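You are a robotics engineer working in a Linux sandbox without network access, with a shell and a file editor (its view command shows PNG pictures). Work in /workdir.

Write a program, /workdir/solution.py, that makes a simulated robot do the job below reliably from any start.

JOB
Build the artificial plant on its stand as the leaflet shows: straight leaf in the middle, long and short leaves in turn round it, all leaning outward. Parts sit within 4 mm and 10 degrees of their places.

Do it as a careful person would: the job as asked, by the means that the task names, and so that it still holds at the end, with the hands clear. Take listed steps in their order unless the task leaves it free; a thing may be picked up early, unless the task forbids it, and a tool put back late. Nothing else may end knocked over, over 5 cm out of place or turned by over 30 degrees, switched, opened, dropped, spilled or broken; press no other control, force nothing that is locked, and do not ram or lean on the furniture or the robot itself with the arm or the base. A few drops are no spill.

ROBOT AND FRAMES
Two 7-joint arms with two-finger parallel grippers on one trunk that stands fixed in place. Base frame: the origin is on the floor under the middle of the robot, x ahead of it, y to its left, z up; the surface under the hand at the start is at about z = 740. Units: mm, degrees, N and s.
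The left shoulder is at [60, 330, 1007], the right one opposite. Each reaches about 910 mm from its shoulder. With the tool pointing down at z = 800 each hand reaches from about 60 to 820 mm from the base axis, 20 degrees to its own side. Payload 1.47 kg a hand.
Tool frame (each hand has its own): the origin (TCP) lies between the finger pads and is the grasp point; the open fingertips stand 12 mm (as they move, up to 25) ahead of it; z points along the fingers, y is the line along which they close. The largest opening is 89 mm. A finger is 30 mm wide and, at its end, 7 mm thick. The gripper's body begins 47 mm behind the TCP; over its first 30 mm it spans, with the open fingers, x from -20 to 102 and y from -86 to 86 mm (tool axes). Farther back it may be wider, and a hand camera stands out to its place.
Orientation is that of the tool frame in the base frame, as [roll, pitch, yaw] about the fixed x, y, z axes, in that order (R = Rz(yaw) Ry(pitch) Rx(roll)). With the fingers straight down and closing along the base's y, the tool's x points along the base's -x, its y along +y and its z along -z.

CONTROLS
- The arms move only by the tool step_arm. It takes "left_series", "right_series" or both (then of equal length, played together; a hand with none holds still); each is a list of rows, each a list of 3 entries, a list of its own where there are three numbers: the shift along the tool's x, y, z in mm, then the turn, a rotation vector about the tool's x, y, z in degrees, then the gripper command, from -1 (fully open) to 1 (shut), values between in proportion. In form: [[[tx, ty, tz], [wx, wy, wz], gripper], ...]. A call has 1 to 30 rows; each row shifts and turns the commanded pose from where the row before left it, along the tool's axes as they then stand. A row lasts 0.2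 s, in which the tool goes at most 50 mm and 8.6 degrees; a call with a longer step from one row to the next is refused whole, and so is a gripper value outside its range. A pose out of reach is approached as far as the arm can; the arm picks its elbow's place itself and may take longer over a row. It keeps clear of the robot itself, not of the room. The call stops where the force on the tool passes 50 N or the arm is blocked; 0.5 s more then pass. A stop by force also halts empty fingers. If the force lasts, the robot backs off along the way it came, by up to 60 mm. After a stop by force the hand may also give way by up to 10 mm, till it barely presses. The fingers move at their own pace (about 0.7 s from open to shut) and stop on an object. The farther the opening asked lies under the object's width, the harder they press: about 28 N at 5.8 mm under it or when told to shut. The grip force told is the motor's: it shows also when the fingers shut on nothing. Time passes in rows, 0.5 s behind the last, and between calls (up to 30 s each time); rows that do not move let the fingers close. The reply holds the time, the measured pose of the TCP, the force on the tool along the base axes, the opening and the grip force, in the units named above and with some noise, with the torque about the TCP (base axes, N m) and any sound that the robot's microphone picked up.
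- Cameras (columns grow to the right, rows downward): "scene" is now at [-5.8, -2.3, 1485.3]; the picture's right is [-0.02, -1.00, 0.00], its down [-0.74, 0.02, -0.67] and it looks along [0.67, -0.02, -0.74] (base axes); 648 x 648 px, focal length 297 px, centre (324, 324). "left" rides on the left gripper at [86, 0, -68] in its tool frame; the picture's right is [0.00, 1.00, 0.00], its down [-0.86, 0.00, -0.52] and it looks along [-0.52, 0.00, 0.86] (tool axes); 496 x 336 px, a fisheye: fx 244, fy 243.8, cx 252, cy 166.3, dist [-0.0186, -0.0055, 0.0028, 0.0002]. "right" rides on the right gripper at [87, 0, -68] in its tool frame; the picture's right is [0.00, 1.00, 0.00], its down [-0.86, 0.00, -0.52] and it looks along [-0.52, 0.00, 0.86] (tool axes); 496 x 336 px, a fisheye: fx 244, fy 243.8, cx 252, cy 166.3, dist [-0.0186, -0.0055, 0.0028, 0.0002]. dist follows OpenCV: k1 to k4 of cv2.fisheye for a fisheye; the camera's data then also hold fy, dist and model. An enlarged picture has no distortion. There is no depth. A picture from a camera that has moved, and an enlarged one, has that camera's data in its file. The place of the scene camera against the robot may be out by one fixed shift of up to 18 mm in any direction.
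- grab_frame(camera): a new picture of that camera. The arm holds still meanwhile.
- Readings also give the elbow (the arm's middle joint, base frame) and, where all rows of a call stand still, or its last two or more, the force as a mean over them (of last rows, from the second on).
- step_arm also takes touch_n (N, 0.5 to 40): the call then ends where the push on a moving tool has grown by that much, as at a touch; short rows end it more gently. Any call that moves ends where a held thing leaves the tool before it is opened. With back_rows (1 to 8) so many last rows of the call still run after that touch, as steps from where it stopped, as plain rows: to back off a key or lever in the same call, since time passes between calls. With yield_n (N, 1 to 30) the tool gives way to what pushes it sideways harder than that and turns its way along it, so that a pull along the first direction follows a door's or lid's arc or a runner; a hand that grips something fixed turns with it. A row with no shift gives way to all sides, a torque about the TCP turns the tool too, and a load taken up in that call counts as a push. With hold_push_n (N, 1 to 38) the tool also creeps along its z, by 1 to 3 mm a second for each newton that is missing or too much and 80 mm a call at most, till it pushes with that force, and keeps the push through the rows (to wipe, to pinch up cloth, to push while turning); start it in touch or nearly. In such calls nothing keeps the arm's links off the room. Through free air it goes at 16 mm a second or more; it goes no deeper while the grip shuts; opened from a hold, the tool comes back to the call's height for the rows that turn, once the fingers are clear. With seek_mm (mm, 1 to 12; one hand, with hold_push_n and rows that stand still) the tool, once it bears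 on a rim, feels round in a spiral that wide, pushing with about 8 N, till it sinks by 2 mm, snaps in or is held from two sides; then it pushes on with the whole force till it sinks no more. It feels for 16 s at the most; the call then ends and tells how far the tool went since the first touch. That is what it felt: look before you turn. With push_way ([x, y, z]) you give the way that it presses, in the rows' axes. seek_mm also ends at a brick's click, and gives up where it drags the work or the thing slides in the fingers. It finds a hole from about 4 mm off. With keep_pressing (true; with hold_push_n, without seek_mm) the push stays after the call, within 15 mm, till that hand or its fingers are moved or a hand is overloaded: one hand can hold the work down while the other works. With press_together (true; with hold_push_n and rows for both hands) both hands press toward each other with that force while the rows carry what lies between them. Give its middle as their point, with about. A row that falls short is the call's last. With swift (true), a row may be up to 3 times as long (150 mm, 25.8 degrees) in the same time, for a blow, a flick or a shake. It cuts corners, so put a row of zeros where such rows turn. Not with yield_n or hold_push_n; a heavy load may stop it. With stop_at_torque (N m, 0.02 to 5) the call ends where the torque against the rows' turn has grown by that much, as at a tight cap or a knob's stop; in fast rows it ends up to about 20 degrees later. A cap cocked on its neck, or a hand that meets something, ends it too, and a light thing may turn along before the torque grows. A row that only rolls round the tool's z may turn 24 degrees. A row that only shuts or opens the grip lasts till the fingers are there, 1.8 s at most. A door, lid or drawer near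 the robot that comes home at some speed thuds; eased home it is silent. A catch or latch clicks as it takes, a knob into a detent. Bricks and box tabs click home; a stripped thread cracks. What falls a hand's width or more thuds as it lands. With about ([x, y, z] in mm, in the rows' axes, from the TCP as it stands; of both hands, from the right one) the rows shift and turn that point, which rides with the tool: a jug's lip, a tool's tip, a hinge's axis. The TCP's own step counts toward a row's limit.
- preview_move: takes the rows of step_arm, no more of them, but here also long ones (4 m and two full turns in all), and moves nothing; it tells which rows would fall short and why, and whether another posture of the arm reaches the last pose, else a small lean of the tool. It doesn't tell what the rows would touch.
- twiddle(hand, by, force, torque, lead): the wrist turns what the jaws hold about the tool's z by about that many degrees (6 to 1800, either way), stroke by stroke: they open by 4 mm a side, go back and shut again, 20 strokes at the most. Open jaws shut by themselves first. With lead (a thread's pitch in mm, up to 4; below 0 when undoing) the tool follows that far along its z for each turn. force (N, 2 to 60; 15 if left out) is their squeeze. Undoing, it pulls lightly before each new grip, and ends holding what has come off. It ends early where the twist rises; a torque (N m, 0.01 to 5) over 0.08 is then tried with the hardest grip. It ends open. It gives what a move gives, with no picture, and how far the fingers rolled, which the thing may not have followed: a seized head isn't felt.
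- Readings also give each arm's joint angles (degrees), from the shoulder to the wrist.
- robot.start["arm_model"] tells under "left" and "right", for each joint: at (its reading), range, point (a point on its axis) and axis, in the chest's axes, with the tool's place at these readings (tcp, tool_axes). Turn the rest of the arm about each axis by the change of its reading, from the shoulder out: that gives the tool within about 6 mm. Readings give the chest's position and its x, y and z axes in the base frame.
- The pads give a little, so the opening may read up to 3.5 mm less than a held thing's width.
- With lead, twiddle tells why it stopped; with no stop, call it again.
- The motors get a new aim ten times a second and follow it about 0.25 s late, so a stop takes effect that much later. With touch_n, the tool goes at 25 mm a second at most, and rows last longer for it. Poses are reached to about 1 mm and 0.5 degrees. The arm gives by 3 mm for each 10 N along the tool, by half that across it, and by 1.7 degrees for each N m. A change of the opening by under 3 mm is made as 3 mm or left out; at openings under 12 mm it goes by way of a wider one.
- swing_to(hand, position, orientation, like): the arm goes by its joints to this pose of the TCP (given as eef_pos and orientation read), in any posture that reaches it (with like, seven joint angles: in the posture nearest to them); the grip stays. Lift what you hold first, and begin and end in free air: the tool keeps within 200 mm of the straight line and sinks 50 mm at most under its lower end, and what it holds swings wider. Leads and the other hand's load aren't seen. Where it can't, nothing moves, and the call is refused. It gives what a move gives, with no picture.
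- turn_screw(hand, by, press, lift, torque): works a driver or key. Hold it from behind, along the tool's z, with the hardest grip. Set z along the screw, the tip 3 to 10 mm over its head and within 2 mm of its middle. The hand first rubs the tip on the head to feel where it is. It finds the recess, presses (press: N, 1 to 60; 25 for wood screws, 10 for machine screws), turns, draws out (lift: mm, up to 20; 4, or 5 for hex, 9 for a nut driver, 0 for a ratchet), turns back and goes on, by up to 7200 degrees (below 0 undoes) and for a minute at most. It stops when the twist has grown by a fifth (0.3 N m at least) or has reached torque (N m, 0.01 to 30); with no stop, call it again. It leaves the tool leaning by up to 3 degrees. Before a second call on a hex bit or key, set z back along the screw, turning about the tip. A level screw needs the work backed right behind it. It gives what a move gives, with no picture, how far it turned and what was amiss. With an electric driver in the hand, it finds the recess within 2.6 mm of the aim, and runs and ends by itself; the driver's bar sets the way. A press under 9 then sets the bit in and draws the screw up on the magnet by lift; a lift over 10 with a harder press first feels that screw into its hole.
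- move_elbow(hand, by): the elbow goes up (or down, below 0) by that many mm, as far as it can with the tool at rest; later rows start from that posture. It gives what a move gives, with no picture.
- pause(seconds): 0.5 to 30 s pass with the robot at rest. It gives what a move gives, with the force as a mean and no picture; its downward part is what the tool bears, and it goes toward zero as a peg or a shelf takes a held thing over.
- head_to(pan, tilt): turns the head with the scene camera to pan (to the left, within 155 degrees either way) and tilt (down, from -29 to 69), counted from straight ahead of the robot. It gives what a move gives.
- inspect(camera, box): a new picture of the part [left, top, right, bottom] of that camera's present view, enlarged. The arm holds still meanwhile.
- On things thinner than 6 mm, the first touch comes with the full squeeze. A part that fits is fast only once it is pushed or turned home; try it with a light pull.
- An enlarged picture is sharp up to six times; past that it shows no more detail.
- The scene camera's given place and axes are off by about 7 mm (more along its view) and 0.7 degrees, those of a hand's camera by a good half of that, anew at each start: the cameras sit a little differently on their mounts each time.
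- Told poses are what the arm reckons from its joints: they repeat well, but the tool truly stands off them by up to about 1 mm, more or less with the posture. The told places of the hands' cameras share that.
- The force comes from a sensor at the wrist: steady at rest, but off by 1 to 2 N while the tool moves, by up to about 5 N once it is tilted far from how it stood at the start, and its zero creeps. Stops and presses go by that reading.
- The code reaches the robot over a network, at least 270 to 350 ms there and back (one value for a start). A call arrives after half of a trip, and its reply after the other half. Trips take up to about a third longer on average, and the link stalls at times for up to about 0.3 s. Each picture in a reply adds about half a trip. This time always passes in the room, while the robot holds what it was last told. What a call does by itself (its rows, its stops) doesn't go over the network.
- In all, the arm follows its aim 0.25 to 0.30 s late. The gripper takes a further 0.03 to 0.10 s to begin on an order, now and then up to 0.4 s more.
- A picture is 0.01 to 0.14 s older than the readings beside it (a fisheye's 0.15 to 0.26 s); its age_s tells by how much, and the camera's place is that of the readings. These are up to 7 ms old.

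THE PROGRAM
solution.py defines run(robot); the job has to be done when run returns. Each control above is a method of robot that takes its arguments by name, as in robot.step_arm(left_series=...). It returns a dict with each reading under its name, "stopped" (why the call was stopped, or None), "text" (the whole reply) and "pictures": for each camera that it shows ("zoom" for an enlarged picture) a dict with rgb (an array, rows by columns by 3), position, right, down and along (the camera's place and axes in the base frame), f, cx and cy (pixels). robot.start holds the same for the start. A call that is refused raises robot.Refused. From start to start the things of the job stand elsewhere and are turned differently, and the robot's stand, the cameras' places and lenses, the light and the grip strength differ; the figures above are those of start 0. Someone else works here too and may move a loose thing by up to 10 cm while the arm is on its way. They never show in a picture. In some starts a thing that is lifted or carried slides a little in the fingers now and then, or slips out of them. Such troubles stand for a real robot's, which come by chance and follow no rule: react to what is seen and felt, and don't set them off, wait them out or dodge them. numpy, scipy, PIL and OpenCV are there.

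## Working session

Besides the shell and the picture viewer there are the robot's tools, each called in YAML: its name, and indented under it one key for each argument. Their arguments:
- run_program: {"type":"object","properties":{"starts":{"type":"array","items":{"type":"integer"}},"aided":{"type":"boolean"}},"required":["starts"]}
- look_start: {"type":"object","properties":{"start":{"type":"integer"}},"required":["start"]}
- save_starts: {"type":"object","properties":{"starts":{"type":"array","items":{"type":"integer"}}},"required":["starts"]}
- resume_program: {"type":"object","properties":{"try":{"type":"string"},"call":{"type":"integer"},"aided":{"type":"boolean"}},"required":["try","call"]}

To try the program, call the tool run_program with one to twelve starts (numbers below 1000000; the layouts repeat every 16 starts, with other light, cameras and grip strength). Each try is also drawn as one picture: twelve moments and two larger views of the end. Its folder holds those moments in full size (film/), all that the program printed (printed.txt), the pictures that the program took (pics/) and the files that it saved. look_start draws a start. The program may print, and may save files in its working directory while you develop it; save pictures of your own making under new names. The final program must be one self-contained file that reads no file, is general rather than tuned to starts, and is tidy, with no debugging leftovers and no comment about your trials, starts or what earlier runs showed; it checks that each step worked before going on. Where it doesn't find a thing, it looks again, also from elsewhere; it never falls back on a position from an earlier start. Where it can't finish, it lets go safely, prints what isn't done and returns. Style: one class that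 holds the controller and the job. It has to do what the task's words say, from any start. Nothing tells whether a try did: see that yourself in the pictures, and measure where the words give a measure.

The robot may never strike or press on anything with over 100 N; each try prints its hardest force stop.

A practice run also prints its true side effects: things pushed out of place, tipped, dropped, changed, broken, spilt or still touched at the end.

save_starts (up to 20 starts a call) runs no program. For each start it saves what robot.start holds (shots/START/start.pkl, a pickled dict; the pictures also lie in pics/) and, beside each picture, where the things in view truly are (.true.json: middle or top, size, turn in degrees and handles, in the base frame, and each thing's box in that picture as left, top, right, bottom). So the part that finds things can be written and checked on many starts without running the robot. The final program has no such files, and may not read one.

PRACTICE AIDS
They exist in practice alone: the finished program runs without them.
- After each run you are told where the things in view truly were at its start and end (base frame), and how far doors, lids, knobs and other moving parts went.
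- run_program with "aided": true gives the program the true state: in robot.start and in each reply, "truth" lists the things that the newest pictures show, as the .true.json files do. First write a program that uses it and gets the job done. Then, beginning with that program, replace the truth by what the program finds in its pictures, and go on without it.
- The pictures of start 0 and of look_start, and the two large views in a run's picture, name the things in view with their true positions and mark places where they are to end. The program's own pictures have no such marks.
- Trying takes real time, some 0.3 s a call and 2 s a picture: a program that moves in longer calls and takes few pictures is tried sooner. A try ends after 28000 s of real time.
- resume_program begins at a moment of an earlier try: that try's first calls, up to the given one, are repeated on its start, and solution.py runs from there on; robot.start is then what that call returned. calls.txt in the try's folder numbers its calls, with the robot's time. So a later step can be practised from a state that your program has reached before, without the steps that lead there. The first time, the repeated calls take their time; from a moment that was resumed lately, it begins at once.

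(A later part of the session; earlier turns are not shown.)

```bash
cd /workdir; export OMP_NUM_THREADS=1 OPENBLAS_NUM_THREADS=1; python /tmp/t.py 12,5,3 v 2>&1 | sed "s/np.float64//g; s/\.0\b//g; s/'//g" | grep -v "^  \|cal\|disc\|pot\|stand\|leaflet"; python - <<'E'
import cv2,numpy as np
a=cv2.imread('/tmp/d12.png')[:496]; b=cv2.imread('/tmp/d14.png')[:496]
cv2.imwrite('/tmp/s.png',cv2.resize(np.vstack([a,b]),None,fx=.85,fy=.85,interpolation=cv2.INTER_AREA))
E
```

```text
weight [(0.07), (0.28), (0.07), (0.05)]
leaf 23658 2311 [ 630. -294.  753.] [0.5 0.9 0. ] 6 short 0.51
leaf 21151 2180 [ 670. -205.  755.] [0. 1. 0.] 6 long 0.58
leaf 16772 1465 [581. 329. 755.] [ 0.5 -0.8 -0. ] 5 short 0.7
leaf 14719 945 [ 620. -181.  753.] [ 0.7  0.7 -0.1] 6 short 0.45
leaf 13294 1468 [876. 166. 789.] [-0.7 -0.   0.8] 4 long 0.19
leaf 11826 1743 [875. 165. 828.] [-0.6 -0.   0.8] 4 long 0.26
leaf 10083 1296 [852. 215. 827.] [0.3 0.  1. ] 3 short 0.67
leaf 8787 1082 [836. 154. 841.] [-0.2 -0.1  1. ] 4 long 0.4
leaf 7705 599 [872. 162. 830.] [-0.2 -0.2  1. ] 4 short 0.42
leaf 7106 293 [ 584. -387.  759.] [0.2 0.6 0.8] 6 short 0.05
leaf 6813 206 [ 704. -117.  750.] [ 0.9  0.2 -0.2] 6 short 0.28
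leaf 6607 513 [ 728. -353.  805.] [-0. -0. -1.] 4 straight 0.55
leaf 6059 244 [920. 163. 786.] [0.2 0.3 0.9] 4 short 0.09
leaf 5815 478 [830. 205. 883.] [-0.2 -0.1  1. ] 3 straight 0.24
leaf 5337 653 [ 539. -261.  902.] [-0.6 -0.6  0.5] 2 short 0.35
leaf 4684 188 [ 459. -191.  786.] [-0.9  0.1  0.4] 3 short 0.19
weight [(0.07), (0.02), (0.03), (0.09)]
leaf 17658 2186 [ 725. -346.  758.] [0.7 0.7 0. ] 5 short 0.2
leaf 15472 1726 [710. -70. 752.] [ 1.  -0.3 -0. ] 6 long 0.59
leaf 13410 1450 [ 530. -368.  752.] [0.9 0.5 0. ] 4 straight 0.54
leaf 11193 1620 [753. 126. 763.] [-0.7  0.7  0.2] 6 short 0.54
leaf 8009 1370 [410. 308. 754.] [ 0.7  0.8 -0. ] 3 short 0.68
leaf 6446 1079 [ 794. -284.  750.] [0.5 0.9 0. ] 6 long 0.63
leaf 5152 537 [ 680. -398.  747.] [0.6 0.8 0. ] 6 long 0.65
leaf 4252 1223 [769. 220. 824.] [ 0.3 -0.   1. ] 3 short 0.67
weight [(0.12), (0.42), (0.09), (0.06)]
leaf 23523 2144 [ 632. -384.  754.] [0.1 1.  0. ] 6 long 0.64
leaf 19663 1947 [ 645. -134.  754.] [ 0.5  0.9 -0. ] 6 long 0.57
leaf 16975 2214 [ 734. -223.  768.] [ 1.  0. -0.] 6 long 0.52
leaf 13743 1407 [ 553. -322.  751.] [ 0.9  0.4 -0. ] 5 straight 0.36
leaf 12336 1465 [890. 414. 755.] [ 0.8 -0.6  0. ] 3 short 0.72
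leaf 9594 1446 [694. 297. 753.] [ 0.3 -1.   0.1] 5 short 0.57
leaf 7595 1211 [708.  77. 752.] [0.8 0.7 0. ] 6 short 0.69
leaf 6255 1038 [ 541. -417.  918.] [-0.3  0.6  0.7] 3 straight 0.31
leaf 5217 273 [432. -84. 796.] [-0.1 -0.1  1. ] 4 short 0.15
leaf 4944 504 [ 549. -245.  908.] [-0.2  0.1  1. ] 2 short 0.33
leaf 4440 59 [ 539. -324.  759.] [-1.  -0.1  0.3] 3 long 0.38
leaf 4381 356 [ 528. -431.  937.] [ 0.3 -0.7 -0.6] 3 straight 0.3
leaf 4025 320 [ 546. -150.  917.] [-0.3  0.5  0.8] 4 straight 0.31
leaf 3705 341 [ 549. -329.  897.] [-0.4 -0.2  0.9] 2 short 0.31
leaf 3364 284 [684. 215. 934.] [-0.3  0.5  0.8] 2 straight 0.28
leaf 3080 42 [472. -70. 763.] [-0.2  0.   1. ] 4 short -0.42
```

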